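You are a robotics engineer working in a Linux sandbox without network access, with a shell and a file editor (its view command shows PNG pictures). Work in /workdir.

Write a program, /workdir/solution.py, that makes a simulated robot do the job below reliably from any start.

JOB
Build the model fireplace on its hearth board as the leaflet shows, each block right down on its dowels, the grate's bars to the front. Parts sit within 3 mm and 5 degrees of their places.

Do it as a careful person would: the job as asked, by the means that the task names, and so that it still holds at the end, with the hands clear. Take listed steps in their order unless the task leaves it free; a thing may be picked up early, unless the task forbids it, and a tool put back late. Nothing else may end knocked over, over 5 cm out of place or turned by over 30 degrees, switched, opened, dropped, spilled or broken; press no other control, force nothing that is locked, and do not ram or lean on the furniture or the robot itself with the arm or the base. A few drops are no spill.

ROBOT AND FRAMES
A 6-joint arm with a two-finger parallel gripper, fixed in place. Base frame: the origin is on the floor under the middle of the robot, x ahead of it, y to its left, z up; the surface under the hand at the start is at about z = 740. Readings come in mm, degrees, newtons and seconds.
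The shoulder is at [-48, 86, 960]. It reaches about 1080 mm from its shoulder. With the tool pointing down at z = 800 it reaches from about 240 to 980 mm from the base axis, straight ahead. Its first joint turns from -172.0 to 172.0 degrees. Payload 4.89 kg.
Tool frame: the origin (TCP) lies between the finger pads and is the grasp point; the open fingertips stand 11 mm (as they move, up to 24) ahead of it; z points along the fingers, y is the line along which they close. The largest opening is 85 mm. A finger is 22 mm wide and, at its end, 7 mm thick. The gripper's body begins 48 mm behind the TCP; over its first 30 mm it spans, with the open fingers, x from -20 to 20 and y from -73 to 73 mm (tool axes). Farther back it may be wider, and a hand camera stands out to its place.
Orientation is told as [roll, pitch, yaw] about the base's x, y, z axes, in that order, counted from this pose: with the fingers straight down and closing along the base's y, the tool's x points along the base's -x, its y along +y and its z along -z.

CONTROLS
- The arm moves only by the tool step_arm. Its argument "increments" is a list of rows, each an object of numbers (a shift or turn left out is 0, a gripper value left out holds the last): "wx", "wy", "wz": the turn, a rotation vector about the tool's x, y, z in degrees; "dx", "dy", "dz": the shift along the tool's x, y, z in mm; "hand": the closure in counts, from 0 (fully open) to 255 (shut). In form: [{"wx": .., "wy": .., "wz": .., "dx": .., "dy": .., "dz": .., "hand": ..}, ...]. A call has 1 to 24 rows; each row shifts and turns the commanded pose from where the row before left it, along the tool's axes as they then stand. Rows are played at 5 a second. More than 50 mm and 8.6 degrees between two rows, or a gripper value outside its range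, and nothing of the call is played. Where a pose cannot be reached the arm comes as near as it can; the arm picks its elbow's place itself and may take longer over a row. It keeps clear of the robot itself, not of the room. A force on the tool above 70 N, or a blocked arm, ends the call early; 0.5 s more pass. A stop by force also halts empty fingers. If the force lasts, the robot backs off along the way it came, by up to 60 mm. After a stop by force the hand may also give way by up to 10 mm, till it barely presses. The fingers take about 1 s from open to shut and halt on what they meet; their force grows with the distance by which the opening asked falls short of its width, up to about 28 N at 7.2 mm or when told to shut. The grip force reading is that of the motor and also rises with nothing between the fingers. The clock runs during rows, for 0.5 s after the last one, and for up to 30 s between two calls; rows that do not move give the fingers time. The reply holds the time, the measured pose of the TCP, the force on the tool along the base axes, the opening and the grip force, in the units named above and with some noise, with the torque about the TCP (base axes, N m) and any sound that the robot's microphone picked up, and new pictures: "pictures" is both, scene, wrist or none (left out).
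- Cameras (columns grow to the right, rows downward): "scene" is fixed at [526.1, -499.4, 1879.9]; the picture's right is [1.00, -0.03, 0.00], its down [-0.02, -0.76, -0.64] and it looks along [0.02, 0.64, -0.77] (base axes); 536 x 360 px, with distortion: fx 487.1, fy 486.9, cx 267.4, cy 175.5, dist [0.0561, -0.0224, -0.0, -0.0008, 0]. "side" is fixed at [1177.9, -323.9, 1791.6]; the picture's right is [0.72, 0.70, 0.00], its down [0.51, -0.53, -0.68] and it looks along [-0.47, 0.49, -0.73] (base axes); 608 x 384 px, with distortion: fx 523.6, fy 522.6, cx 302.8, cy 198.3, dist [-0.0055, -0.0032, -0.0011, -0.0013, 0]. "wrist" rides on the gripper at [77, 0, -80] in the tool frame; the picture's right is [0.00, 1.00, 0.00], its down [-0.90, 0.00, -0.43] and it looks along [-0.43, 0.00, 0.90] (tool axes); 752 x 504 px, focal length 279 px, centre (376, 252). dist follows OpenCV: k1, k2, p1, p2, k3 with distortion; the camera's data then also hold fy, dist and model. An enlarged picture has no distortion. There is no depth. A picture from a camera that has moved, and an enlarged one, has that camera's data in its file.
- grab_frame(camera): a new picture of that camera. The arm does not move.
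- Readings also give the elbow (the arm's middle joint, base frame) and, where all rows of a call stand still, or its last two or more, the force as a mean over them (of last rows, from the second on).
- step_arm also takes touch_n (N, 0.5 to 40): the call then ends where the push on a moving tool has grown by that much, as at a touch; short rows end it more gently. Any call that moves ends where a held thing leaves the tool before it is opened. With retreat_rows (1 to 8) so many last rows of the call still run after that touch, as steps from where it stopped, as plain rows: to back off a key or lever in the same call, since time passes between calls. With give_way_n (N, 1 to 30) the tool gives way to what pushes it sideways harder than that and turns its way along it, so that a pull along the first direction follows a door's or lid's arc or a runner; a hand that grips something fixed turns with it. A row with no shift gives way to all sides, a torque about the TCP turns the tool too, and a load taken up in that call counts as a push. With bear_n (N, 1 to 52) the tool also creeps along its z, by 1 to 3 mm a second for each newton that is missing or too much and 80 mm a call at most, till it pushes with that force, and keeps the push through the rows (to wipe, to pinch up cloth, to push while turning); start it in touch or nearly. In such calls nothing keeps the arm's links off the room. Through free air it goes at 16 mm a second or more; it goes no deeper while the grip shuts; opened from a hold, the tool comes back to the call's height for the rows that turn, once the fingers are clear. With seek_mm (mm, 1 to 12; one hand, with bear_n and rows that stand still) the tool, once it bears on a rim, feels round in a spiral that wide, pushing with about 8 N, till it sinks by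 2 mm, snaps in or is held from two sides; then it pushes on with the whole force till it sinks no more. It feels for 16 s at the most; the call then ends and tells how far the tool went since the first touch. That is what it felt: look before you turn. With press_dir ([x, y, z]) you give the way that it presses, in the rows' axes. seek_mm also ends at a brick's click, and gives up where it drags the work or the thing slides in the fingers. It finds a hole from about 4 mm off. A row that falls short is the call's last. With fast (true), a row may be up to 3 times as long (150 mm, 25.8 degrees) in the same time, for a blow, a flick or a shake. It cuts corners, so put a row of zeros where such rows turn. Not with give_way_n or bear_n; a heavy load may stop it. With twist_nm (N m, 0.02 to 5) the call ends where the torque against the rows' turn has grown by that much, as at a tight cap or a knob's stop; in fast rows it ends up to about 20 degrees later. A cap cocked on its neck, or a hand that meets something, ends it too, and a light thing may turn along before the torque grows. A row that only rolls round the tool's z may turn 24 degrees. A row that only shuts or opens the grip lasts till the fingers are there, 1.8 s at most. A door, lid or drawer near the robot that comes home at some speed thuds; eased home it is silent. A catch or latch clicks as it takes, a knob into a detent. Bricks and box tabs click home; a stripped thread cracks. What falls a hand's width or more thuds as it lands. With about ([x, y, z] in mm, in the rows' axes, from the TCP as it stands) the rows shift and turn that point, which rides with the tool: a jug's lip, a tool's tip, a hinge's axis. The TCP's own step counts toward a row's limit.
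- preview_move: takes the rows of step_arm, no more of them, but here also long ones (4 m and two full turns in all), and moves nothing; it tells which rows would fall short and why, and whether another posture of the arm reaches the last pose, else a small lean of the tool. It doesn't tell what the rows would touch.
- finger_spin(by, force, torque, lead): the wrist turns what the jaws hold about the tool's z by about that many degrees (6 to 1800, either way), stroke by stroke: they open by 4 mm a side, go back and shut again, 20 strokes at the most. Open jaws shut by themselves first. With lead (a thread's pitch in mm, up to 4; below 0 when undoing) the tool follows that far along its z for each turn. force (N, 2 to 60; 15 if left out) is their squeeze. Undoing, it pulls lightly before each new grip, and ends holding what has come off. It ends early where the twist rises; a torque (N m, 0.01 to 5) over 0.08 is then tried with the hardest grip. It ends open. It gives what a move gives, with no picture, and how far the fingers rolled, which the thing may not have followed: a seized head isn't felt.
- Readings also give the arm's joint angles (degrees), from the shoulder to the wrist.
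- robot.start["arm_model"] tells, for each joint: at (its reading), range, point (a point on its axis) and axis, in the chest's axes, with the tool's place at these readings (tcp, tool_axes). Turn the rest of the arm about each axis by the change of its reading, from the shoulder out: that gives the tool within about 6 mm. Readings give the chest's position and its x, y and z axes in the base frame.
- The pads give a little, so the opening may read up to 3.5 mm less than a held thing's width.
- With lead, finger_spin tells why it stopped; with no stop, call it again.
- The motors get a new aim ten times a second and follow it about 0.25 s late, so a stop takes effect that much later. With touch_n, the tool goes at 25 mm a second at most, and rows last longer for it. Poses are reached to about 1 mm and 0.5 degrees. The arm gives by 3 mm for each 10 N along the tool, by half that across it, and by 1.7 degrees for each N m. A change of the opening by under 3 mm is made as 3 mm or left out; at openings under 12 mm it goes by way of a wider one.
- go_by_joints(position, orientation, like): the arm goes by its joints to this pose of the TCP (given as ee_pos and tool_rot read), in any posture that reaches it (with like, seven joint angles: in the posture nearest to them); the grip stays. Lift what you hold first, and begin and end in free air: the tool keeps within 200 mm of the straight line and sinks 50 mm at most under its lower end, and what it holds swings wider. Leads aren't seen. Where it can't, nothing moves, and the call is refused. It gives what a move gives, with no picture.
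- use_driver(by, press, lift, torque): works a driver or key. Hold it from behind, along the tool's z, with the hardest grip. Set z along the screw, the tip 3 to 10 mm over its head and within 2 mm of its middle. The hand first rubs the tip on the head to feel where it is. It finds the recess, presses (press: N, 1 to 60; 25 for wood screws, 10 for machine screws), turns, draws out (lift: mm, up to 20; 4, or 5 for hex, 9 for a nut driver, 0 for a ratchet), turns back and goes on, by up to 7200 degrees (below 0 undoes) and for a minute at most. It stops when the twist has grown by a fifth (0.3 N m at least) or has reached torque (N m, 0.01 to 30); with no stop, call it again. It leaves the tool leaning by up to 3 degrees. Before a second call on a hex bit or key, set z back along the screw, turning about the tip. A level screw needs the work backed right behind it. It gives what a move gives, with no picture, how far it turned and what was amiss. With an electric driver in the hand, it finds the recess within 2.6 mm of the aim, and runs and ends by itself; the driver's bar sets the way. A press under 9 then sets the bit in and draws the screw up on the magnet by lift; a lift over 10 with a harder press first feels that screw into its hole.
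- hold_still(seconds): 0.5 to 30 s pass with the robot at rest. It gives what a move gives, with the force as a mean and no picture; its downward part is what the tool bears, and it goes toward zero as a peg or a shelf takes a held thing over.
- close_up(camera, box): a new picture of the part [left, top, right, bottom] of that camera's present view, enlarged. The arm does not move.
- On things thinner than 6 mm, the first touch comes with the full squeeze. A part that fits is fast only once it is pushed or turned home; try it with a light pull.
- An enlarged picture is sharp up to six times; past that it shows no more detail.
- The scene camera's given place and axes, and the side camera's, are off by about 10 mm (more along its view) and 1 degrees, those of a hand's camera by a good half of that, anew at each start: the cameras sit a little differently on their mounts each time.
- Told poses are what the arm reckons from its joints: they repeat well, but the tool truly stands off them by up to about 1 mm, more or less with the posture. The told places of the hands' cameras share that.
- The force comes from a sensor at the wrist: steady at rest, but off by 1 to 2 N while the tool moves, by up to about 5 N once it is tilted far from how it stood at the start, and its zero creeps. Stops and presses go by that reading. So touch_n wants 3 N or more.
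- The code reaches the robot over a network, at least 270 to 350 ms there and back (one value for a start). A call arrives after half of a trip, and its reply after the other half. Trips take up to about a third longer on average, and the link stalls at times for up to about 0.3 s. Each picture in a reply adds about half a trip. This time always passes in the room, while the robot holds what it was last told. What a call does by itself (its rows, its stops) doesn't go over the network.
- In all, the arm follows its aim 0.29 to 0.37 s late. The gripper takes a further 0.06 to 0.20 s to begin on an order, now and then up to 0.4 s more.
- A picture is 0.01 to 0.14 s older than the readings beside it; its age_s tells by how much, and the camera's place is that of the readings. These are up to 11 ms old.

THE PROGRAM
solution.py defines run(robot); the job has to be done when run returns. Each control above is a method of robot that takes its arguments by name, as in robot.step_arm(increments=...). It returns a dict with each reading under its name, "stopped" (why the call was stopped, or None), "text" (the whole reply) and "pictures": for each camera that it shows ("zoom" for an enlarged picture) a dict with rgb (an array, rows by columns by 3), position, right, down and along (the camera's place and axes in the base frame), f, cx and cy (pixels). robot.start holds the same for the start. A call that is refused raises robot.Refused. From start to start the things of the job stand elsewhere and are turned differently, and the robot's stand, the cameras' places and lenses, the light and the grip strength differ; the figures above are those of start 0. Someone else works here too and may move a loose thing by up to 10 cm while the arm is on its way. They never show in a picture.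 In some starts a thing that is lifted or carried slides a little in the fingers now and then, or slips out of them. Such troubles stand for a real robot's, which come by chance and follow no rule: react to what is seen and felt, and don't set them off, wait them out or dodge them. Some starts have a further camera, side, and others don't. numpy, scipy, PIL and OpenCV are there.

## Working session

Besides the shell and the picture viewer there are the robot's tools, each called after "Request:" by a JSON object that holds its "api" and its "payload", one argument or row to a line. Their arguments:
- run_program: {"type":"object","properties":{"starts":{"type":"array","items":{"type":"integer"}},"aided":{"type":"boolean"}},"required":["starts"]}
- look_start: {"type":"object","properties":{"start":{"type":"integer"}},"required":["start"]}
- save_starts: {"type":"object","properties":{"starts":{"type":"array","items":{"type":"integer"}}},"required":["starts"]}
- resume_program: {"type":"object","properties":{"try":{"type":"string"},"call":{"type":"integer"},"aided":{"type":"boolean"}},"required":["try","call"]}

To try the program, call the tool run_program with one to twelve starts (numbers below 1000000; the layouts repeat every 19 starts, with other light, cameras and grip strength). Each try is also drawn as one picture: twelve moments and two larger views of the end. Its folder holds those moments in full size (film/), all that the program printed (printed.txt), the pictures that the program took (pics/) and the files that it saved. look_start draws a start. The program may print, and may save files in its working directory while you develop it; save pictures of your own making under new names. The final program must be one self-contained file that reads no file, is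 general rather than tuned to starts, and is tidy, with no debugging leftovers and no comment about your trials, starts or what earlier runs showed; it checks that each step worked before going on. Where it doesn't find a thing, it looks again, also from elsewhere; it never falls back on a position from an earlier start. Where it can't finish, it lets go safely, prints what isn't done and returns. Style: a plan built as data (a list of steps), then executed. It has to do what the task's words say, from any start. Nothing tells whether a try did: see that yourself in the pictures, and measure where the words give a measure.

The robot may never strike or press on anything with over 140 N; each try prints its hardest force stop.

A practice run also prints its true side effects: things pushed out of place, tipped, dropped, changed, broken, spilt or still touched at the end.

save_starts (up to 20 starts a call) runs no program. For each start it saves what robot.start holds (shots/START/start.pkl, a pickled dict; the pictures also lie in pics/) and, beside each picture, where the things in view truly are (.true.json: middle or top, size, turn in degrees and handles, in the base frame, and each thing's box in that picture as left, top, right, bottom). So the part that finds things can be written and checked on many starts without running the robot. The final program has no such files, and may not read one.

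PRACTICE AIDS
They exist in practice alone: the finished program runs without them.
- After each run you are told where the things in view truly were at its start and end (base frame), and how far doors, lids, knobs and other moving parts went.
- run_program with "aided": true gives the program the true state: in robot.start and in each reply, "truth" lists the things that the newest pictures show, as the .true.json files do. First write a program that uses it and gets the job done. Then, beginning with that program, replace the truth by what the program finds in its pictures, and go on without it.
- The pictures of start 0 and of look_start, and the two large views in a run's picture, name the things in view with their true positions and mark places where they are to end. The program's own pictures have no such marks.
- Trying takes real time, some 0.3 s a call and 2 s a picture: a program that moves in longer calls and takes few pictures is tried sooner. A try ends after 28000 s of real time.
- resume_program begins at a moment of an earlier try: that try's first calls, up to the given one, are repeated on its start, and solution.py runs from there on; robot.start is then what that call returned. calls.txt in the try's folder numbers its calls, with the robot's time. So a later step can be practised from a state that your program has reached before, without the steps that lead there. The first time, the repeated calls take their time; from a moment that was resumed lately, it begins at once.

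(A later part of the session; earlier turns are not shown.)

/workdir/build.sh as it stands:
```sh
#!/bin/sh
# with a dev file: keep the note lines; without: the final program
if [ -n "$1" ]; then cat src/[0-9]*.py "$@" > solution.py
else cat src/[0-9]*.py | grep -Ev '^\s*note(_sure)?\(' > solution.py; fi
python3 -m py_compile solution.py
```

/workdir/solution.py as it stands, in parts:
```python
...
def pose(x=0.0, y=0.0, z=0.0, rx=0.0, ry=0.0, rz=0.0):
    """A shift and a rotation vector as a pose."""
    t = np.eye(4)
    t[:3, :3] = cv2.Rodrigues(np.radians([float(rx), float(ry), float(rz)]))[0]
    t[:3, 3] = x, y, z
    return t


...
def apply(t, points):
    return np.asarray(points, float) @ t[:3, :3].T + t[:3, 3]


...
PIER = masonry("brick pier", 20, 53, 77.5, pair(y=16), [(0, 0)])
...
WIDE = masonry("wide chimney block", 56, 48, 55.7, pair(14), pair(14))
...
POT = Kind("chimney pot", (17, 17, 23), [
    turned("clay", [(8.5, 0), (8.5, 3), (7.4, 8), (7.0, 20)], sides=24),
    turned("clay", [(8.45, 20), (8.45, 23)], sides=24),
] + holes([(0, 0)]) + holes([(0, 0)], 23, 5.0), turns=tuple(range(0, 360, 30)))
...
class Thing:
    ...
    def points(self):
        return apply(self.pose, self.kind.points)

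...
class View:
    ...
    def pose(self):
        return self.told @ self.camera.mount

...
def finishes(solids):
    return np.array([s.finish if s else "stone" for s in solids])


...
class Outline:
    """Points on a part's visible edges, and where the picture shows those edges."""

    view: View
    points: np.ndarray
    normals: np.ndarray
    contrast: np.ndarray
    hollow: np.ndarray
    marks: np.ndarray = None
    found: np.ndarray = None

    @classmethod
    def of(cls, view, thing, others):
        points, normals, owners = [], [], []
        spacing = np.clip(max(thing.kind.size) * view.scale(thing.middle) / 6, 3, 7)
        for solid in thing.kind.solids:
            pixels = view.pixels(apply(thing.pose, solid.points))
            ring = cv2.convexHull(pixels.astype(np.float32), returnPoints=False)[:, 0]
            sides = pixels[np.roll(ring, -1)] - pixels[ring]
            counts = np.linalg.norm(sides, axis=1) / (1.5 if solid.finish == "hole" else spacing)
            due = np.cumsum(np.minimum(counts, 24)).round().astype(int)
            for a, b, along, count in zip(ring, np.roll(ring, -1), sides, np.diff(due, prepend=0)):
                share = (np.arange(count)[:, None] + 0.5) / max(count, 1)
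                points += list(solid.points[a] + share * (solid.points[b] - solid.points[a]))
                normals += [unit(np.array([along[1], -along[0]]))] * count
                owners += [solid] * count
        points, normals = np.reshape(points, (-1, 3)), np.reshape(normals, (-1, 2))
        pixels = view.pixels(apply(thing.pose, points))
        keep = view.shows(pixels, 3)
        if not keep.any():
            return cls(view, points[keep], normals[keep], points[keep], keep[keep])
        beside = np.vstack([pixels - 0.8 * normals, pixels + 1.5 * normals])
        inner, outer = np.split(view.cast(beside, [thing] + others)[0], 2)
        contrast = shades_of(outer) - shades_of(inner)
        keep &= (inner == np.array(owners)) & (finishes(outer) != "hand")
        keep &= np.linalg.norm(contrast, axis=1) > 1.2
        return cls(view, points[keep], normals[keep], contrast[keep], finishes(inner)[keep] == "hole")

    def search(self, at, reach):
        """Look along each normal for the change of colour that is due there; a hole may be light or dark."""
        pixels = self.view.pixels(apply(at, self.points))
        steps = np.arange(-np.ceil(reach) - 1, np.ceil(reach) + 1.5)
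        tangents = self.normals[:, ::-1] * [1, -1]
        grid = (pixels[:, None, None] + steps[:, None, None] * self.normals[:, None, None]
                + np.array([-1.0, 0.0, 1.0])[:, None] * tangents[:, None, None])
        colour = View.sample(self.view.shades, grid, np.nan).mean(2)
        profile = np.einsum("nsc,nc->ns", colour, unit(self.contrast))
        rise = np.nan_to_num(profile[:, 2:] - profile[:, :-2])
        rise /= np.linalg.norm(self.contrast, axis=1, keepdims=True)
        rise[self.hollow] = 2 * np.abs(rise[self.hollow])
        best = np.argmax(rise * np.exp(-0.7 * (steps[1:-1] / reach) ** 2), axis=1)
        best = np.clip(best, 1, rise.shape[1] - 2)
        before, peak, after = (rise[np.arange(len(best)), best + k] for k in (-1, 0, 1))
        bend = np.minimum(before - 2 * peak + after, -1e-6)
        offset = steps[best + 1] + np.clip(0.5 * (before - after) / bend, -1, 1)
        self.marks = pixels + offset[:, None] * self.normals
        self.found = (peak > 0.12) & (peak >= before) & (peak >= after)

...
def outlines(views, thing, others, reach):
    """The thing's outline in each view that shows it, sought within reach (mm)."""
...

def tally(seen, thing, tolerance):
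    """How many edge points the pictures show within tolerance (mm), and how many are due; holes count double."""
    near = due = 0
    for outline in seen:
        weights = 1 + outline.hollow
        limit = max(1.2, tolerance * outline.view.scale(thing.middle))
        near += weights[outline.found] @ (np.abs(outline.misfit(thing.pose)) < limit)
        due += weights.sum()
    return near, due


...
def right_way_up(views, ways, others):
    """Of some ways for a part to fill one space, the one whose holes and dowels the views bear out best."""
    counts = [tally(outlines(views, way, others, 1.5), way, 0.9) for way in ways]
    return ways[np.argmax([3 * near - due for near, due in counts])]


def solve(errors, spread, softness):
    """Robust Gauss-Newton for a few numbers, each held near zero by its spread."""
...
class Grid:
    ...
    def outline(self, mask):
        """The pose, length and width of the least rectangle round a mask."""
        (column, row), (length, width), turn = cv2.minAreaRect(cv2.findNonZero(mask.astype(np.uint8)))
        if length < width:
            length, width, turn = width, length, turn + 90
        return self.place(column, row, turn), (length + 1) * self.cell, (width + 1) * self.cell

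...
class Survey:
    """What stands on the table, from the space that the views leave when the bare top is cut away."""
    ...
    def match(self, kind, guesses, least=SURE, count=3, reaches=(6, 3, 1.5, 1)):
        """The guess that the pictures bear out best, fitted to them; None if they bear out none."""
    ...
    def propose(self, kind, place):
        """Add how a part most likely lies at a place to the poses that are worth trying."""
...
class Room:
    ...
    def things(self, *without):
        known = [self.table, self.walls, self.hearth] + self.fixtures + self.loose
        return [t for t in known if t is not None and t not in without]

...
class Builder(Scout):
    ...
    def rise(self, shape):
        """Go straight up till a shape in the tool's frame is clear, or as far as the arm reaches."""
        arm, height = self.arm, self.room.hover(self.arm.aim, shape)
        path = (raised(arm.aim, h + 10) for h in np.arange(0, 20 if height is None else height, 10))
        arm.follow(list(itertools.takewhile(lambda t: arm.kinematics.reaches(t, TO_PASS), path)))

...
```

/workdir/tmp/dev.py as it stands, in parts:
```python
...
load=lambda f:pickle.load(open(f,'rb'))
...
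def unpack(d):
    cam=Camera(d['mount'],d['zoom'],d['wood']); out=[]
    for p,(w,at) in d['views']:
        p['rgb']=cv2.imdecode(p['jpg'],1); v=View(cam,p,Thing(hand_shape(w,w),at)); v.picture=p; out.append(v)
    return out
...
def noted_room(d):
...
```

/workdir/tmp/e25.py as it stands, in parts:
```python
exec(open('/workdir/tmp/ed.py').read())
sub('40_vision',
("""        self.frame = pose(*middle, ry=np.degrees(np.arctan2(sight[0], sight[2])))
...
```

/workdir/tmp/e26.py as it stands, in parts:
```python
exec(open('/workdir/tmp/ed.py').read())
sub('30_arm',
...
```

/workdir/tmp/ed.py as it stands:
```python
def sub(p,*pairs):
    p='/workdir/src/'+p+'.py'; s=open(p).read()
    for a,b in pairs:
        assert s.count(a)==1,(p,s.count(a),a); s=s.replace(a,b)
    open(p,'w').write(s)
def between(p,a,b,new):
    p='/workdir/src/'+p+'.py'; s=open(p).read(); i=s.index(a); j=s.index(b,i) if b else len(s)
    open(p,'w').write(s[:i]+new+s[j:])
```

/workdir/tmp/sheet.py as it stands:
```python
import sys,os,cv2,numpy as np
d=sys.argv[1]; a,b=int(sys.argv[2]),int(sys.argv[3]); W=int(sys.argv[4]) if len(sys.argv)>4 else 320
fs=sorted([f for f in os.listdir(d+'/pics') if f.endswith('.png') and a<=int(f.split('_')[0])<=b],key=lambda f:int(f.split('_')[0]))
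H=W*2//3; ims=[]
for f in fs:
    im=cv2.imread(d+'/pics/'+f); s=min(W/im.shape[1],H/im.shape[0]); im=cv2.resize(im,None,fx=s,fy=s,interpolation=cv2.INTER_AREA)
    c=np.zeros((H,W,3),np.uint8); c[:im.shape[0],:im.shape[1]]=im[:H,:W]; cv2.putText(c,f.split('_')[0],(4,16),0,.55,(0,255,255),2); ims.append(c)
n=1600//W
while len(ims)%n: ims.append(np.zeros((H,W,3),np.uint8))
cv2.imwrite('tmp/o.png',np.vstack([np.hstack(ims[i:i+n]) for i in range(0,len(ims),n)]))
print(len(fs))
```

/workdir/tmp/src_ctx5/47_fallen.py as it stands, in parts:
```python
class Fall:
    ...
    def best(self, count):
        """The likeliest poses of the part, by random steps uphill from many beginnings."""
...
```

```bash
cd /workdir && cat > tmp/e27.py <<'EOF'
exec(open('/workdir/tmp/ed.py').read())
sub('40_vision',
("    hollow: np.ndarray\n","    finish: np.ndarray\n"),
("points[keep], normals[keep], points[keep], keep[keep])","points[keep], normals[keep], points[keep], np.array([], str))"),
('finishes(inner)[keep] == "hole")','finishes(inner)[keep])'),
("        rise[self.hollow] = 2 * np.abs(rise[self.hollow])\n",
 '        rise = np.where(self.finish[:, None] == "hole", 2 * np.abs(rise), rise)\n'),
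('''def tally(seen, thing, tolerance):
    """How many edge points the pictures show within tolerance (mm), and how many are due; holes count double."""
''','''def tally(seen, thing, tolerance, hole=2, dowel=1):
    """How many edge points the pictures show within tolerance (mm), and how many are due, each with its weight."""
'''),
("        weights = 1 + outline.hollow\n",
 '        weights = np.select([outline.finish == "hole", outline.finish == "wood"], [hole, dowel], 1)\n'),
('''the views bear out best."""
    counts = [tally(outlines(views, way, others, 1.5), way, 0.9) for way in ways]
''','''the views bear out best.

    Dowels count for far more, since the joints between bricks can pass for the rim of a hole.
    """
    counts = [tally(outlines(views, way, others, 1.5), way, 0.9, dowel=13) for way in ways]
'''))
EOF
python3 tmp/e27.py && cat > tmp/t94.py <<'EOF'
exec(open('/workdir/tmp/dev.py').read())
for f,kind in [('047_start425/n062',WIDE),('042_start409/n013',WIDE),('031_start317/n186',WIDE),('042_start407/n165',WIDE),('047_start425/n087',WIDE),('028_start113/n107',PIER),('027_start47/n175',POT)]:
    d=load('runs/'+f+'_survey.pkl'); vs=unpack(d); room=noted_room(d)
    t=max([t for t in d['truth'] if t['name'].endswith(kind.name)],key=lambda t:t['tilt']); c=np.array(t['centre'])
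    known=[x for x in room.things() if x.kind.name!='clutter' and not(x.kind is kind and np.linalg.norm(x.middle-c)<15)]
    S=Survey.__new__(Survey); S.views,S.known,S.likely,S.table=vs,known,[],room.table
    S.propose(kind,np.r_[c[:2],740]); p=S.match(kind,[],0,5)
    print(f,round(p.sure,2),(apply(p.pose,(kind.points.min(0)+kind.points.max(0))/2)-c).round(1),p.pose[2,:3],t['tilt'])
EOF
python3 tmp/t94.py; ./build.sh && awk 'length>120' solution.py | wc -l; grep -n "note\b\|note(\|note_sure\|pickle\|open(" solution.py; python3 -m pyflakes solution.py 2>&1 | head; cp solution.py tmp/final_048.py; cp -r src tmp/src_048; diff tmp/final_044.py solution.py
```

```text
047_start425/n062 0.78 [-0.7 -0.1 -0.2] [0. 0. 1.] 0
042_start409/n013 0.62 [-0.9  0.7  1. ] [0. 0. 1.] 0
031_start317/n186 0.81 [ 0.1 -0.   0. ] [0. 0. 1.] 0
042_start407/n165 0.66 [-0.  -0.2  0.4] [ 0. -1.  0.] 90
047_start425/n087 0.68 [-0.3 -0.3 -0.2] [1. 0. 0.] 90
028_start113/n107 0.58 [ 0.4 -1.2  3.2] [ 0.04 -1.   -0.06] 90
027_start47/n175 0.76 [0.2 0.7 0.2] [1. 0. 0.] 90
0
python3.13: No module named pyflakes
555c555
<         self.reading = robot.start
---
>         self.reading, self.shut = robot.start, False
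566a567,571
>     @property
>     def holds(self):
>         """Whether the fingers have shut on something, be it as thin as a dowel."""
>         return self.shut and self.width > 1.5
> 
632a638
>         self.shut = counts == 255
791c797
<     hollow: np.ndarray
---
>     finish: np.ndarray
814c820
<             return cls(view, points[keep], normals[keep], points[keep], keep[keep])
---
>             return cls(view, points[keep], normals[keep], points[keep], np.array([], str))
820c826
<         return cls(view, points[keep], normals[keep], contrast[keep], finishes(inner)[keep] == "hole")
---
>         return cls(view, points[keep], normals[keep], contrast[keep], finishes(inner)[keep])
833c839
<         rise[self.hollow] = 2 * np.abs(rise[self.hollow])
---
>         rise = np.where(self.finish[:, None] == "hole", 2 * np.abs(rise), rise)
857,858c863,864
< def tally(seen, thing, tolerance):
<     """How many edge points the pictures show within tolerance (mm), and how many are due; holes count double."""
---
> def tally(seen, thing, tolerance, hole=2, dowel=1):
>     """How many edge points the pictures show within tolerance (mm), and how many are due, each with its weight."""
861c867
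<         weights = 1 + outline.hollow
---
>         weights = np.select([outline.finish == "hole", outline.finish == "wood"], [hole, dowel], 1)
885,886c891,895
<     """Of some ways for a part to fill one space, the one whose holes and dowels the views bear out best."""
<     counts = [tally(outlines(views, way, others, 1.5), way, 0.9) for way in ways]
---
>     """Of some ways for a part to fill one space, the one whose holes and dowels the views bear out best.
> 
>     Dowels count for far more, since the joints between bricks can pass for the rim of a hole.
>     """
>     counts = [tally(outlines(views, way, others, 1.5), way, 0.9, dowel=13) for way in ways]
1963c1972
<     imprint: Imprint = None
---
>     imprint: Imprint
2085a2095,2097
>         gripped = pose(error[0], 0, error[2], ry=error[4]) @ inverse(grasp.tool)
>         part.pose = arm.at @ gripped
>         self.load = Load(part.kind, grasp, gripped, Imprint(self.look(part.points), part))
2087,2089d2098
<         self.load = Load(part.kind, grasp, pose(error[0], 0, error[2], ry=error[4]) @ inverse(grasp.tool))
<         view = self.look(self.in_hand().points)
<         self.load.imprint = Imprint(view, self.in_hand())
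2295,2299c2304,2313
<     def leave_here(self):
<         """Lower what is in the fingers till it meets something, and open them."""
<         arm = self.arm
<         arm.lower(arm.aim[2, 3] - TABLE_TOP, step=3)
<         arm.set_width(arm.width + GRIP_PLAY)
---
>     def leave(self):
>         """Bring a part that is held in an unknown way to rest: where it is if it stands, else on the bare table."""
>         arm, load = self.arm, self.load
>         if not arm.lower(DOWEL):
>             load.held = pose(z=30) @ load.gripped
>             part = self.in_hand()
>             self.rise(self.shape())
>             places = spots(self.room, part, lying(part.kind, part.pose)[:1])
>             self.visit(raised(load.tool(place), 40) for _, place in places)
>             arm.lower(arm.aim[2, 3] - TABLE_TOP, step=2)
2311,2312c2325,2326
<             elif arm.width > 5:
<                 self.leave_here()
---
>             elif arm.holds:
>                 self.leave()
2313a2328,2329
>         if arm.holds:
>             arm.set_width(arm.width + GRIP_PLAY)
2341c2357
<                 self.leave_here()
---
>                 self.leave()
```

Request:
{"api": "run_program", "payload": {
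  "starts": [1036,1037,1038,1039,1040,1041,1042,1043,1044,1045,1046,1047]
}}

```text
start 1036: the program ran to its end; ended at 1094 s after 459 calls; force stops 0; side effects: none; picture: runs/048_start1036/film.png
truly, at the start (base frame, mm): hearth board middle [552.0, 299.0, 762.0], turned -47.0 degrees; log rack middle [169.0, 469.0, 751.0], turned -57.0 degrees; brick pier middle [452.0, 223.0, 782.0], turned 167.0 degrees; log rack middle [866.0, 126.0, 751.0], turned 113.0 degrees; brick pier middle [848.0, -27.0, 782.0], turned 64.0 degrees; fire grate middle [435.0, 438.0, 750.0], turned 35.0 degrees; chimney breast middle [776.0, 191.0, 779.0], turned 56.0 degrees; brick wall panel middle [392.0, 602.0, 779.0], turned -35.0 degrees; brick lintel middle [903.0, 233.0, 751.0], turned -48.0 degrees; wide chimney block middle [380.0, 395.0, 771.0], turned -51.0 degrees; slim chimney block middle [778.0, 84.0, 772.0], turned -158.0 degrees; chimney coping middle [304.0, 565.0, 749.0], turned 160.0 degrees; chimney pot middle [624.0, 21.0, 751.0], turned -162.0 degrees
truly, at the end (base frame, mm): hearth board middle [552.0, 300.0, 762.0], turned -47.0 degrees; log rack middle [530.0, 346.0, 788.0], turned -47.0 degrees; brick pier middle [517.0, 371.0, 819.0], turned 133.0 degrees; log rack middle [594.0, 277.0, 788.0], turned -47.0 degrees; brick pier middle [621.0, 259.0, 819.0], turned 133.0 degrees; fire grate middle [566.0, 314.0, 787.0], turned -47.0 degrees; chimney breast middle [558.0, 305.0, 816.0], turned -47.0 degrees; brick wall panel middle [583.0, 328.0, 816.0], turned -47.0 degrees; brick lintel middle [568.0, 315.0, 866.0], turned -47.0 degrees; wide chimney block middle [569.0, 315.0, 901.0], turned -46.0 degrees; slim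 chimney block middle [569.0, 315.0, 957.0], turned -47.0 degrees; chimney coping middle [569.0, 316.0, 991.0], turned 133.0 degrees; chimney pot middle [569.0, 316.0, 1005.0], turned -173.0 degrees; leaflet middle [686.0, 473.0, 885.0], turned -45.0 degrees
truly, parts that move: door lever turns from 0 (shut) to 40 (open) degrees: -0 at the start, -0 to -0 on the way, -0 at the end
The fireplace is built.

start 1037: the program ran to its end; ended at 1525 s after 585 calls; force stops 0; side effects: none; picture: runs/048_start1037/film.png
truly, at the start (base frame, mm): hearth board middle [620.0, 259.0, 762.0], turned 141.0 degrees; log rack middle [480.0, 214.0, 751.0], turned 161.0 degrees; brick pier middle [438.0, 559.0, 782.0], turned 142.0 degrees; log rack middle [665.0, 53.0, 751.0], turned -22.0 degrees; brick pier middle [834.0, -95.0, 782.0], turned 18.0 degrees; fire grate middle [439.0, 278.0, 750.0], turned 42.0 degrees; chimney breast middle [519.0, 137.0, 779.0], turned 113.0 degrees; brick wall panel middle [521.0, 477.0, 779.0], turned -40.0 degrees; brick lintel middle [1013.0, 80.0, 751.0], turned -137.0 degrees; wide chimney block middle [445.0, 452.0, 771.0], turned -39.0 degrees; slim chimney block middle [886.0, 57.0, 772.0], turned 87.0 degrees; chimney coping middle [535.0, 567.0, 749.0], turned -105.0 degrees; chimney pot middle [833.0, 167.0, 751.0], turned 166.0 degrees; leaflet middle [802.0, 351.0, 885.0], turned -43.0 degrees
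truly, at the end (base frame, mm): hearth board middle [620.0, 259.0, 762.0], turned 141.0 degrees; log rack middle [648.0, 217.0, 788.0], turned 141.0 degrees; brick pier middle [666.0, 193.0, 819.0], turned 141.0 degrees; log rack middle [575.0, 276.0, 788.0], turned 141.0 degrees; brick pier middle [548.0, 289.0, 819.0], turned -39.0 degrees; fire grate middle [609.0, 244.0, 787.0], turned 141.0 degrees; chimney breast middle [615.0, 252.0, 816.0], turned 141.0 degrees; brick wall panel middle [594.0, 226.0, 816.0], turned -39.0 degrees; brick lintel middle [607.0, 241.0, 866.0], turned 141.0 degrees; wide chimney block middle [607.0, 241.0, 901.0], turned -38.0 degrees; slim chimney block middle [608.0, 241.0, 957.0], turned 141.0 degrees; chimney coping middle [608.0, 241.0, 991.0], turned -39.0 degrees; chimney pot middle [608.0, 240.0, 1005.0], turned -168.0 degrees; leaflet middle [802.0, 351.0, 885.0], turned -43.0 degrees
truly, parts that move: door lever turns from 0 (shut) to 40 (open) degrees: -0 at the start, -0 to -0 on the way, -0 at the end
The fireplace is built.

start 1038: the program ran to its end; ended at 1376 s after 567 calls; force stops 0; side effects: none; picture: runs/048_start1038/film.png
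truly, at the start (base frame, mm): hearth board middle [593.0, 303.0, 762.0], turned 148.0 degrees; log rack middle [275.0, 597.0, 751.0], turned 110.0 degrees; brick pier middle [381.0, 383.0, 782.0], turned -142.0 degrees; log rack middle [750.0, 190.0, 751.0], turned -133.0 degrees; brick pier middle [778.0, 124.0, 782.0], turned -142.0 degrees; fire grate middle [380.0, 305.0, 750.0], turned -137.0 degrees; chimney breast middle [857.0, 160.0, 779.0], turned 22.0 degrees; brick wall panel middle [442.0, 570.0, 779.0], turned -39.0 degrees; brick lintel middle [949.0, 99.0, 751.0], turned -126.0 degrees; wide chimney block middle [363.0, 493.0, 771.0], turned -10.0 degrees; slim chimney block middle [715.0, 102.0, 772.0], turned -68.0 degrees; chimney coping middle [272.0, 467.0, 749.0], turned -63.0 degrees; chimney pot middle [486.0, 156.0, 751.0], turned -144.0 degrees
truly, at the end (base frame, mm): hearth board middle [593.0, 303.0, 762.0], turned 148.0 degrees; log rack middle [624.0, 265.0, 788.0], turned 148.0 degrees; brick pier middle [517.0, 325.0, 819.0], turned 148.0 degrees; log rack middle [544.0, 315.0, 788.0], turned 148.0 degrees; brick pier middle [645.0, 244.0, 819.0], turned 148.0 degrees; fire grate middle [582.0, 286.0, 787.0], turned 148.0 degrees; chimney breast middle [589.0, 296.0, 816.0], turned 148.0 degrees; brick wall panel middle [571.0, 268.0, 816.0], turned -32.0 degrees; brick lintel middle [581.0, 284.0, 866.0], turned 147.0 degrees; wide chimney block middle [581.0, 284.0, 901.0], turned -32.0 degrees; slim chimney block middle [581.0, 285.0, 957.0], turned -32.0 degrees; chimney coping middle [581.0, 284.0, 991.0], turned -32.0 degrees; chimney pot middle [581.0, 284.0, 1005.0], turned 36.0 degrees; leaflet middle [734.0, 423.0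, 885.0], turned -45.0 degrees
truly, parts that move: door lever turns from 0 (shut) to 40 (open) degrees: -0 at the start, -0 to -0 on the way, -0 at the end
The fireplace is built.

start 1039: the program ran to its end; ended at 1240 s after 484 calls; force stops 0; side effects: none; picture: runs/048_start1039/film.png
truly, at the start (base frame, mm): hearth board middle [619.0, 415.0, 762.0], turned -55.0 degrees; log rack middle [235.0, 557.0, 751.0], turned -74.0 degrees; brick pier middle [463.0, 321.0, 782.0], turned -25.0 degrees; log rack middle [600.0, 221.0, 751.0], turned -169.0 degrees; brick pier middle [757.0, 63.0, 782.0], turned 159.0 degrees; fire grate middle [419.0, 517.0, 750.0], turned -58.0 degrees; chimney breast middle [810.0, 300.0, 779.0], turned -140.0 degrees; brick wall panel middle [487.0, 656.0, 779.0], turned -42.0 degrees; brick lintel middle [977.0, 250.0, 751.0], turned -148.0 degrees; wide chimney block middle [430.0, 585.0, 771.0], turned 134.0 degrees; slim chimney block middle [921.0, 117.0, 772.0], turned -102.0 degrees; chimney coping middle [314.0, 671.0, 749.0], turned 43.0 degrees; chimney pot middle [739.0, 170.0, 751.0], turned 95.0 degrees
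truly, at the end (base frame, mm): hearth board middle [619.0, 415.0, 762.0], turned -55.0 degrees; log rack middle [605.0, 463.0, 788.0], turned -55.0 degrees; brick pier middle [595.0, 491.0, 819.0], turned -55.0 degrees; log rack middle [659.0, 385.0, 788.0], turned -55.0 degrees; brick pier middle [681.0, 366.0, 819.0], turned 124.0 degrees; fire grate middle [635.0, 427.0, 787.0], turned -56.0 degrees; chimney breast middle [627.0, 420.0, 816.0], turned -55.0 degrees; brick wall panel middle [654.0, 439.0, 816.0], turned -55.0 degrees; brick lintel middle [637.0, 428.0, 866.0], turned 125.0 degrees; wide chimney block middle [638.0, 429.0, 901.0], turned 124.0 degrees; slim chimney block middle [638.0, 429.0, 957.0], turned -55.0 degrees; chimney coping middle [638.0, 429.0, 991.0], turned 125.0 degrees; chimney pot middle [637.0, 429.0, 1005.0], turned 104.0 degrees; leaflet middle [702.0, 602.0, 885.0], turned -47.0 degrees
The fireplace is built.

start 1040: the program ran to its end; ended at 1005 s after 448 calls; force stops 0; side effects: none; picture: runs/048_start1040/film.png
truly, at the start (base frame, mm): hearth board middle [668.0, 230.0, 762.0], turned -69.0 degrees; log rack middle [487.0, 430.0, 751.0], turned 127.0 degrees; brick pier middle [382.0, 410.0, 782.0], turned -9.0 degrees; log rack middle [510.0, 170.0, 751.0], turned -163.0 degrees; brick pier middle [856.0, -76.0, 782.0], turned 101.0 degrees; fire grate middle [412.0, 310.0, 750.0], turned -179.0 degrees; chimney breast middle [756.0, 3.0, 779.0], turned -162.0 degrees; brick wall panel middle [541.0, 484.0, 779.0], turned -71.0 degrees; brick lintel middle [1020.0, 121.0, 751.0], turned 56.0 degrees; wide chimney block middle [628.0, 536.0, 771.0], turned 118.0 degrees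; slim chimney block middle [905.0, -17.0, 772.0], turned 21.0 degrees; chimney coping middle [275.0, 478.0, 749.0], turned 4.0 degrees; chimney pot middle [911.0, -171.0, 751.0], turned -103.0 degrees
truly, at the end (base frame, mm): hearth board middle [668.0, 230.0, 762.0], turned -69.0 degrees; log rack middle [699.0, 191.0, 788.0], turned -69.0 degrees; brick pier middle [716.0, 167.0, 819.0], turned -70.0 degrees; log rack middle [666.0, 280.0, 788.0], turned -70.0 degrees; brick pier middle [662.0, 309.0, 819.0], turned 111.0 degrees; chimney breast middle [676.0, 233.0, 816.0], turned -69.0 degrees; brick wall panel middle [707.0, 245.0, 816.0], turned -69.0 degrees; brick lintel middle [689.0, 238.0, 866.0], turned 111.0 degrees; wide chimney block middle [689.0, 238.0, 901.0], turned 110.0 degrees; slim chimney block middle [690.0, 238.0, 957.0], turned 111.0 degrees; chimney coping middle [690.0, 237.0, 991.0], turned -70.0 degrees; chimney pot middle [690.0, 238.0, 1005.0], turned -113.0 degrees; leaflet middle [837.0, 351.0, 885.0], turned -43.0 degrees
truly, parts that move: door lever turns from 0 (shut) to 40 (open) degrees: -0 at the start, -0 to -0 on the way, -0 at the end
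The fireplace is built.

start 1041: the program ran to its end; ended at 1391 s after 519 calls; force stops 0; side effects: none; picture: runs/048_start1041/film.png
truly, at the start (base frame, mm): hearth board middle [713.0, 203.0, 762.0], turned -41.0 degrees; log rack middle [488.0, 265.0, 751.0], turned 33.0 degrees; brick pier middle [235.0, 500.0, 782.0], turned -99.0 degrees; log rack middle [889.0, -135.0, 751.0], turned 154.0 degrees; brick pier middle [812.0, 0.0, 782.0], turned 139.0 degrees; fire grate middle [403.0, 283.0, 750.0], turned -125.0 degrees; chimney breast middle [615.0, 65.0, 779.0], turned -125.0 degrees; brick wall panel middle [557.0, 424.0, 779.0], turned -35.0 degrees; brick lintel middle [983.0, 92.0, 751.0], turned -100.0 degrees; wide chimney block middle [482.0, 381.0, 771.0], turned 46.0 degrees; slim chimney block middle [810.0, -90.0, 772.0], turned -17.0 degrees; chimney coping middle [394.0, 527.0, 749.0], turned 92.0 degrees; chimney pot middle [968.0, -128.0, 751.0], turned 27.0 degrees; leaflet middle [798.0, 370.0, 885.0], turned -44.0 degrees
truly, at the end (base frame, mm): hearth board middle [713.0, 203.0, 762.0], turned -41.0 degrees; log rack middle [688.0, 246.0, 788.0], turned -42.0 degrees; brick pier middle [785.0, 169.0, 819.0], turned -41.0 degrees; log rack middle [759.0, 182.0, 788.0], turned -41.0 degrees; brick pier middle [671.0, 270.0, 819.0], turned 139.0 degrees; fire grate middle [726.0, 217.0, 787.0], turned -41.0 degrees; chimney breast middle [719.0, 209.0, 816.0], turned -42.0 degrees; brick wall panel middle [741.0, 234.0, 816.0], turned -42.0 degrees; brick lintel middle [728.0, 219.0, 866.0], turned -41.0 degrees; wide chimney block middle [728.0, 219.0, 901.0], turned -42.0 degrees; slim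 chimney block middle [728.0, 219.0, 957.0], turned -42.0 degrees; chimney coping middle [728.0, 219.0, 991.0], turned 138.0 degrees; chimney pot middle [728.0, 219.0, 1005.0], turned 14.0 degrees; leaflet middle [798.0, 370.0, 885.0], turned -44.0 degrees
truly, parts that move: door lever turns from 0 (shut) to 40 (open) degrees: -0 at the start, -0 to -0 on the way, -0 at the end
The fireplace is built.

start 1042: the program ran to its end; ended at 1173 s after 516 calls; force stops 0; side effects: none; picture: runs/048_start1042/film.png
truly, at the start (base frame, mm): hearth board middle [672.0, 294.0, 762.0], turned -53.0 degrees; log rack middle [565.0, 147.0, 751.0], turned -117.0 degrees; brick pier middle [348.0, 432.0, 782.0], turned 162.0 degrees; log rack middle [970.0, -73.0, 751.0], turned 122.0 degrees; brick pier middle [728.0, 35.0, 782.0], turned 164.0 degrees; fire grate middle [373.0, 347.0, 750.0], turned 31.0 degrees; chimney breast middle [632.0, 95.0, 779.0], turned -57.0 degrees; brick wall panel middle [554.0, 512.0, 779.0], turned -37.0 degrees; brick lintel middle [945.0, 163.0, 751.0], turned -103.0 degrees; wide chimney block middle [426.0, 533.0, 771.0], turned -90.0 degrees; slim chimney block middle [865.0, 37.0, 772.0], turned 20.0 degrees; chimney coping middle [454.0, 301.0, 749.0], turned -137.0 degrees; chimney pot middle [815.0, -14.0, 751.0], turned -5.0 degrees
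truly, at the end (base frame, mm): hearth board middle [672.0, 294.0, 762.0], turned -53.0 degrees; log rack middle [656.0, 341.0, 788.0], turned -54.0 degrees; brick pier middle [645.0, 368.0, 819.0], turned 126.0 degrees; log rack middle [712.0, 266.0, 788.0], turned -54.0 degrees; brick pier middle [735.0, 246.0, 819.0], turned 126.0 degrees; fire grate middle [688.0, 305.0, 787.0], turned -54.0 degrees; chimney breast middle [678.0, 299.0, 816.0], turned -54.0 degrees; brick wall panel middle [706.0, 319.0, 816.0], turned -54.0 degrees; brick lintel middle [690.0, 307.0, 866.0], turned -53.0 degrees; wide chimney block middle [691.0, 307.0, 901.0], turned -53.0 degrees; slim chimney block middle [691.0, 307.0, 957.0], turned -54.0 degrees; chimney coping middle [691.0, 307.0, 991.0], turned -53.0 degrees; chimney pot middle [690.0, 307.0, 1005.0], turned -18.0 degrees; leaflet middle [788.0, 450.0, 885.0], turned -44.0 degrees
truly, parts that move: door lever turns from 0 (shut) to 40 (open) degrees: -0 at the start, -0 to -0 on the way, -0 at the end
The fireplace is built.

start 1043: the program ran to its end; ended at 1137 s after 463 calls; force stops 0; side effects: none; picture: runs/048_start1043/film.png
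truly, at the start (base frame, mm): hearth board middle [629.0, 431.0, 762.0], turned -53.0 degrees; log rack middle [393.0, 371.0, 751.0], turned 138.0 degrees; brick pier middle [478.0, 618.0, 782.0], turned 64.0 degrees; log rack middle [785.0, 17.0, 751.0], turned 154.0 degrees; brick pier middle [777.0, 113.0, 782.0], turned -4.0 degrees; fire grate middle [294.0, 622.0, 750.0], turned -133.0 degrees; chimney breast middle [531.0, 312.0, 779.0], turned -12.0 degrees; brick wall panel middle [399.0, 722.0, 779.0], turned -48.0 degrees; brick lintel middle [870.0, 238.0, 751.0], turned 129.0 degrees; wide chimney block middle [382.0, 640.0, 771.0], turned 79.0 degrees; slim chimney block middle [854.0, 91.0, 772.0], turned 121.0 degrees; chimney coping middle [311.0, 725.0, 749.0], turned 100.0 degrees; chimney pot middle [566.0, 239.0, 751.0], turned -156.0 degrees; leaflet middle [734.0, 565.0, 885.0], turned -45.0 degrees
truly, at the end (base frame, mm): hearth board middle [629.0, 431.0, 762.0], turned -53.0 degrees; log rack middle [613.0, 478.0, 788.0], turned -53.0 degrees; brick pier middle [693.0, 384.0, 819.0], turned 126.0 degrees; log rack middle [670.0, 403.0, 788.0], turned -53.0 degrees; brick pier middle [601.0, 506.0, 819.0], turned -53.0 degrees; fire grate middle [645.0, 443.0, 787.0], turned -53.0 degrees; chimney breast middle [636.0, 436.0, 816.0], turned -53.0 degrees; brick wall panel middle [663.0, 457.0, 816.0], turned -53.0 degrees; brick lintel middle [647.0, 444.0, 866.0], turned 127.0 degrees; wide chimney block middle [647.0, 445.0, 901.0], turned 127.0 degrees; slim chimney block middle [647.0, 445.0, 957.0], turned 127.0 degrees; chimney coping middle [647.0, 445.0, 991.0], turned 128.0 degrees; chimney pot middle [647.0, 445.0, 1005.0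], turned -146.0 degrees; leaflet middle [734.0, 565.0, 885.0], turned -45.0 degrees
truly, parts that move: door lever turns from 0 (shut) to 40 (open) degrees: -0 at the start, -0 to -0 on the way, -0 at the end
The fireplace is built.

start 1044: the program ran to its end; ended at 1135 s after 497 calls; force stops 0; side effects: none; picture: runs/048_start1044/film.png
truly, at the start (base frame, mm): hearth board middle [696.0, 319.0, 762.0], turned -43.0 degrees; log rack middle [398.0, 560.0, 751.0], turned 88.0 degrees; brick pier middle [468.0, 534.0, 782.0], turned 118.0 degrees; log rack middle [585.0, 226.0, 751.0], turned 110.0 degrees; brick pier middle [919.0, -65.0, 782.0], turned 76.0 degrees; fire grate middle [518.0, 382.0, 750.0], turned -128.0 degrees; chimney breast middle [840.0, 29.0, 779.0], turned 104.0 degrees; brick wall panel middle [595.0, 664.0, 779.0], turned -30.0 degrees; brick lintel middle [1057.0, 188.0, 751.0], turned -72.0 degrees; wide chimney block middle [521.0, 475.0, 771.0], turned 168.0 degrees; slim chimney block middle [886.0, 135.0, 772.0], turned 73.0 degrees; chimney coping middle [333.0, 464.0, 749.0], turned 153.0 degrees; chimney pot middle [644.0, 144.0, 751.0], turned 85.0 degrees
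truly, at the end (base frame, mm): hearth board middle [697.0, 319.0, 762.0], turned -43.0 degrees; log rack middle [742.0, 299.0, 788.0], turned -43.0 degrees; brick pier middle [656.0, 387.0, 819.0], turned 137.0 degrees; log rack middle [672.0, 363.0, 788.0], turned -43.0 degrees; brick pier middle [768.0, 284.0, 819.0], turned 137.0 degrees; fire grate middle [711.0, 333.0, 787.0], turned -43.0 degrees; chimney breast middle [702.0, 325.0, 816.0], turned -43.0 degrees; brick wall panel middle [725.0, 350.0, 816.0], turned -43.0 degrees; brick lintel middle [712.0, 336.0, 866.0], turned -43.0 degrees; wide chimney block middle [712.0, 336.0, 901.0], turned 137.0 degrees; slim chimney block middle [712.0, 336.0, 957.0], turned 137.0 degrees; chimney coping middle [712.0, 336.0, 991.0], turned 137.0 degrees; chimney pot middle [711.0, 336.0, 1005.0], turned 76.0 degrees; leaflet middle [830.0, 475.0, 885.0], turned -46.0 degrees
truly, parts that move: door lever turns from 0 (shut) to 40 (open) degrees: -0 at the start, -0 to -0 on the way, -0 at the end
The fireplace is built.

start 1045: the program ran to its end; ended at 958 s after 420 calls; force stops 0; side effects: none; picture: runs/048_start1045/film.png
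truly, at the start (base frame, mm): hearth board middle [591.0, 389.0, 762.0], turned -44.0 degrees; log rack middle [330.0, 663.0, 751.0], turned 171.0 degrees; brick pier middle [273.0, 636.0, 782.0], turned 40.0 degrees; log rack middle [420.0, 360.0, 751.0], turned -128.0 degrees; brick pier middle [862.0, 94.0, 782.0], turned 170.0 degrees; fire grate middle [247.0, 515.0, 750.0], turned -63.0 degrees; chimney breast middle [763.0, 281.0, 779.0], turned 107.0 degrees; brick wall panel middle [440.0, 720.0, 779.0], turned -37.0 degrees; brick lintel middle [921.0, 257.0, 751.0], turned 1.0 degrees; wide chimney block middle [371.0, 580.0, 771.0], turned 170.0 degrees; slim chimney block middle [739.0, 173.0, 772.0], turned -69.0 degrees; chimney coping middle [465.0, 534.0, 749.0], turned -44.0 degrees; chimney pot middle [539.0, 199.0, 751.0], turned 52.0 degrees; door lever middle [-130.0, 609.0, 1021.0], turned to -0.0 degrees (shut 0.0, open 40.0)
truly, at the end (base frame, mm): hearth board middle [591.0, 389.0, 762.0], turned -44.0 degrees; log rack middle [636.0, 368.0, 788.0], turned -44.0 degrees; brick pier middle [661.0, 352.0, 819.0], turned -44.0 degrees; log rack middle [568.0, 434.0, 788.0], turned -45.0 degrees; brick pier middle [552.0, 459.0, 819.0], turned 136.0 degrees; fire grate middle [605.0, 404.0, 787.0], turned -44.0 degrees; chimney breast middle [597.0, 395.0, 816.0], turned -45.0 degrees; brick wall panel middle [620.0, 419.0, 816.0], turned -45.0 degrees; brick lintel middle [606.0, 406.0, 866.0], turned -44.0 degrees; wide chimney block middle [606.0, 406.0, 901.0], turned 136.0 degrees; slim chimney block middle [606.0, 406.0, 957.0], turned -44.0 degrees; chimney coping middle [606.0, 406.0, 991.0], turned -45.0 degrees; chimney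 pot middle [606.0, 406.0, 1005.0], turned 55.0 degrees; leaflet middle [682.0, 543.0, 885.0], turned -47.0 degrees
truly, parts that move: door lever turns from 0 (shut) to 40 (open) degrees: -0 at the start, -0 to -0 on the way, -0 at the end
The fireplace is built.

start 1046: the program ran to its end; ended at 1364 s after 542 calls; force stops 0; side effects: none; picture: runs/048_start1046/film.png
truly, at the start (base frame, mm): hearth board middle [628.0, 223.0, 762.0], turned -42.0 degrees; log rack middle [467.0, 344.0, 751.0], turned -130.0 degrees; brick pier middle [488.0, 128.0, 782.0], turned 67.0 degrees; log rack middle [570.0, 121.0, 751.0], turned -163.0 degrees; brick pier middle [689.0, 18.0, 782.0], turned 170.0 degrees; fire grate middle [465.0, 410.0, 750.0], turned -65.0 degrees; chimney breast middle [741.0, -41.0, 779.0], turned 165.0 degrees; brick wall panel middle [584.0, 527.0, 779.0], turned -42.0 degrees; brick lintel middle [965.0, 27.0, 751.0], turned -17.0 degrees; wide chimney block middle [409.0, 276.0, 771.0], turned -169.0 degrees; slim chimney block middle [876.0, -45.0, 772.0], turned -89.0 degrees; chimney coping middle [398.0, 382.0, 749.0], turned -118.0 degrees; chimney pot middle [663.0, -102.0, 751.0], turned 36.0 degrees; leaflet middle [785.0, 313.0, 885.0], turned -45.0 degrees
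truly, at the end (base frame, mm): hearth board middle [628.0, 223.0, 762.0], turned -42.0 degrees; log rack middle [602.0, 267.0, 788.0], turned -42.0 degrees; brick pier middle [700.0, 190.0, 819.0], turned 138.0 degrees; log rack middle [672.0, 205.0, 788.0], turned -42.0 degrees; brick pier middle [586.0, 291.0, 819.0], turned 138.0 degrees; fire grate middle [640.0, 239.0, 787.0], turned -42.0 degrees; chimney breast middle [634.0, 230.0, 816.0], turned -42.0 degrees; brick wall panel middle [656.0, 255.0, 816.0], turned -42.0 degrees; brick lintel middle [643.0, 240.0, 866.0], turned -42.0 degrees; wide chimney block middle [643.0, 240.0, 901.0], turned 138.0 degrees; slim chimney block middle [644.0, 240.0, 957.0], turned -42.0 degrees; chimney coping middle [644.0, 240.0, 991.0], turned -42.0 degrees; chimney pot middle [644.0, 240.0, 1005.0], turned 41.0 degrees; leaflet middle [785.0, 313.0, 885.0], turned -45.0 degrees
truly, parts that move: door lever turns from 0 (shut) to 40 (open) degrees: -0 at the start, -0 to -0 on the way, -0 at the end
The fireplace is built.

start 1047: the program ran to its end; ended at 948 s after 421 calls; force stops 0; side effects: none; picture: runs/048_start1047/film.png
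truly, at the start (base frame, mm): hearth board middle [590.0, 239.0, 762.0], turned -44.0 degrees; log rack middle [558.0, 101.0, 751.0], turned -21.0 degrees; brick pier middle [385.0, 256.0, 782.0], turned -54.0 degrees; log rack middle [674.0, -92.0, 751.0], turned -131.0 degrees; brick pier middle [808.0, -204.0, 782.0], turned 59.0 degrees; fire grate middle [300.0, 360.0, 750.0], turned -50.0 degrees; chimney breast middle [704.0, -8.0, 779.0], turned -122.0 degrees; brick wall panel middle [463.0, 546.0, 779.0], turned -46.0 degrees; brick lintel middle [940.0, 69.0, 751.0], turned -169.0 degrees; wide chimney block middle [364.0, 490.0, 771.0], turned 125.0 degrees; slim chimney block middle [800.0, 9.0, 772.0], turned 21.0 degrees; chimney coping middle [224.0, 412.0, 749.0], turned 133.0 degrees; chimney pot middle [752.0, -111.0, 751.0], turned 114.0 degrees; leaflet middle [737.0, 357.0, 885.0], turned -47.0 degrees
truly, at the end (base frame, mm): hearth board middle [590.0, 239.0, 762.0], turned -44.0 degrees; log rack middle [566.0, 282.0, 788.0], turned -44.0 degrees; brick pier middle [550.0, 307.0, 819.0], turned -44.0 degrees; log rack middle [635.0, 217.0, 788.0], turned -43.0 degrees; brick pier middle [660.0, 202.0, 819.0], turned 136.0 degrees; fire grate middle [603.0, 252.0, 787.0], turned -44.0 degrees; chimney breast middle [596.0, 244.0, 816.0], turned -44.0 degrees; brick wall panel middle [619.0, 269.0, 816.0], turned -44.0 degrees; brick lintel middle [605.0, 254.0, 866.0], turned 136.0 degrees; wide chimney block middle [605.0, 254.0, 901.0], turned 136.0 degrees; slim chimney block middle [605.0, 254.0, 957.0], turned -44.0 degrees; chimney coping middle [605.0, 254.0, 991.0], turned 136.0 degrees; chimney pot middle [605.0, 254.0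, 1005.0], turned 113.0 degrees; leaflet middle [737.0, 357.0, 885.0], turned -47.0 degrees
truly, parts that move: door lever turns from 0 (shut) to 40 (open) degrees: -0 at the start, -0 to -0 on the way, -0 at the end
The fireplace is built.
```

```bash
cd /workdir; ls runs/048_start1040; cut -d' ' -f4- runs/048_start1037/calls.txt | cut -c1-80 | sort | uniq -c; cat runs/048_start1037/pics/$(ls runs/048_start1037/pics | grep zoom.json | head -1); echo; python3 tmp/sheet.py runs/048_start1040 36 135 200
```

```text
calls.txt
film
film.png
pics
printed.txt
solution.py
    163 close_up
    422 step_arm
{"position": [484.4, -0.4, 1180.8], "right": [-0.0018, 1.0, -0.0007], "down": [0.9019, 0.0019, 0.432], "along": [0.432, 0.0002, -0.9019], "f": 279.0, "cx": 376.0, "cy": 252.0, "age_s": 0.099}
28
```

View /workdir/tmp/o.png

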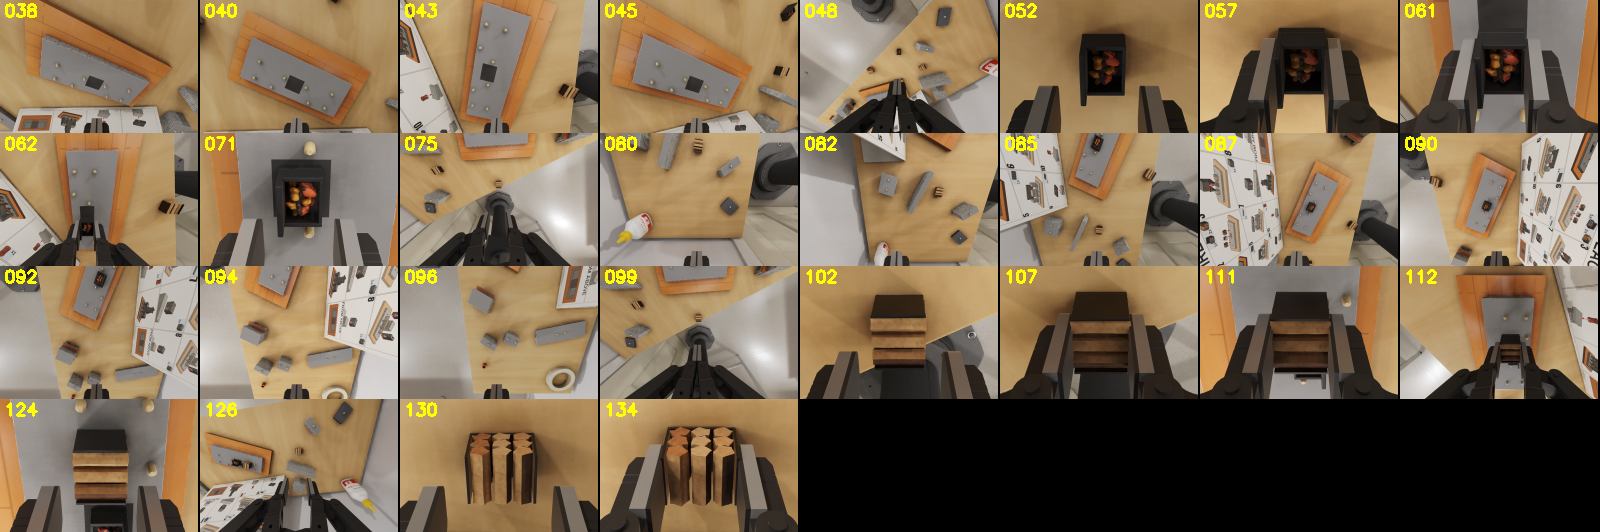

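View /workdir/runs/048_start1040/film.png

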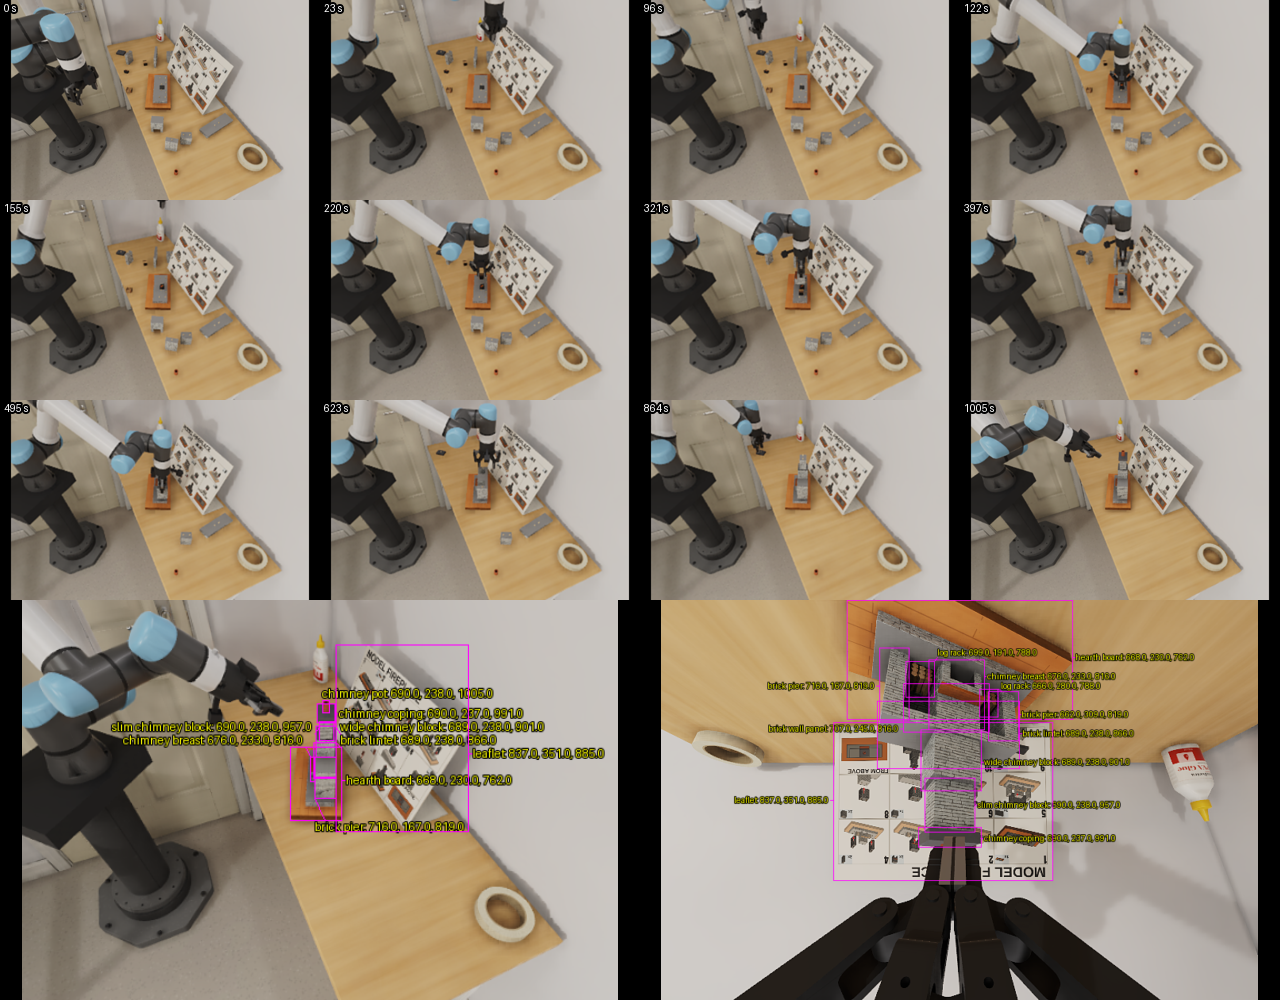

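```bash
cd /workdir && cat > tmp/t95.py <<'EOF'
import glob,json,os,sys,cv2,numpy as np
ims=[]
def tile(D,n,t):
    im=cv2.resize(cv2.imread(f'{D}/pics/{n:03d}_zoom.png'),(200,134),interpolation=cv2.INTER_AREA); cv2.putText(im,t,(3,14),0,.45,(0,255,255),2); return im
for D in sorted(glob.glob(f'runs/{sys.argv[1]}_start*')):
    ns=sorted(int(f.split('_')[0]) for f in os.listdir(D+'/pics') if f.endswith('zoom.json'))
    P=[json.load(open(f'{D}/pics/{n:03d}_zoom.json')) for n in ns]
    scan=[abs(p['f']-418.5)<3 and abs(p['position'][2]-1166)<6 for p in P]; out=[]
    for i in range(17,len(P)-4):
        if all(scan[i:i+4]) and not scan[i-1]:
            j=i
            while scan[j]: j+=1
            look=P[i-1]['f']<281
            out.append(f"{ns[i-1]}{'(lookout)' if look else '*'}")
            if not look:
                k=next(k for k in range(j,len(P)) if P[k]['f']<281)
                ims+=[tile(D,ns[i-2],D[-4:]+' %d'%ns[i-2]),tile(D,ns[i-1],'%d, scan %d'%(ns[i-1],ns[i])),tile(D,ns[j],'after %d'%ns[j]),tile(D,ns[k+1],'next %d'%ns[k+1])]
    print(D[-4:],*out)
while len(ims)%8: ims.append(ims[0]*0)
cv2.imwrite('tmp/o.png',np.vstack([np.hstack(ims[i:i+8]) for i in range(0,len(ims),8)]))
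EOF
python3 tmp/t95.py 048
```

```text
1036 362*
1037 58* 216* 380* 520(lookout) 543*
1038 263* 537*
1039 293* 393*
1040 75(lookout)
1041 126(lookout) 321*
1042 57* 146*
1043 86*
1044 129*
1045
1046 62* 259* 347*
1047
```

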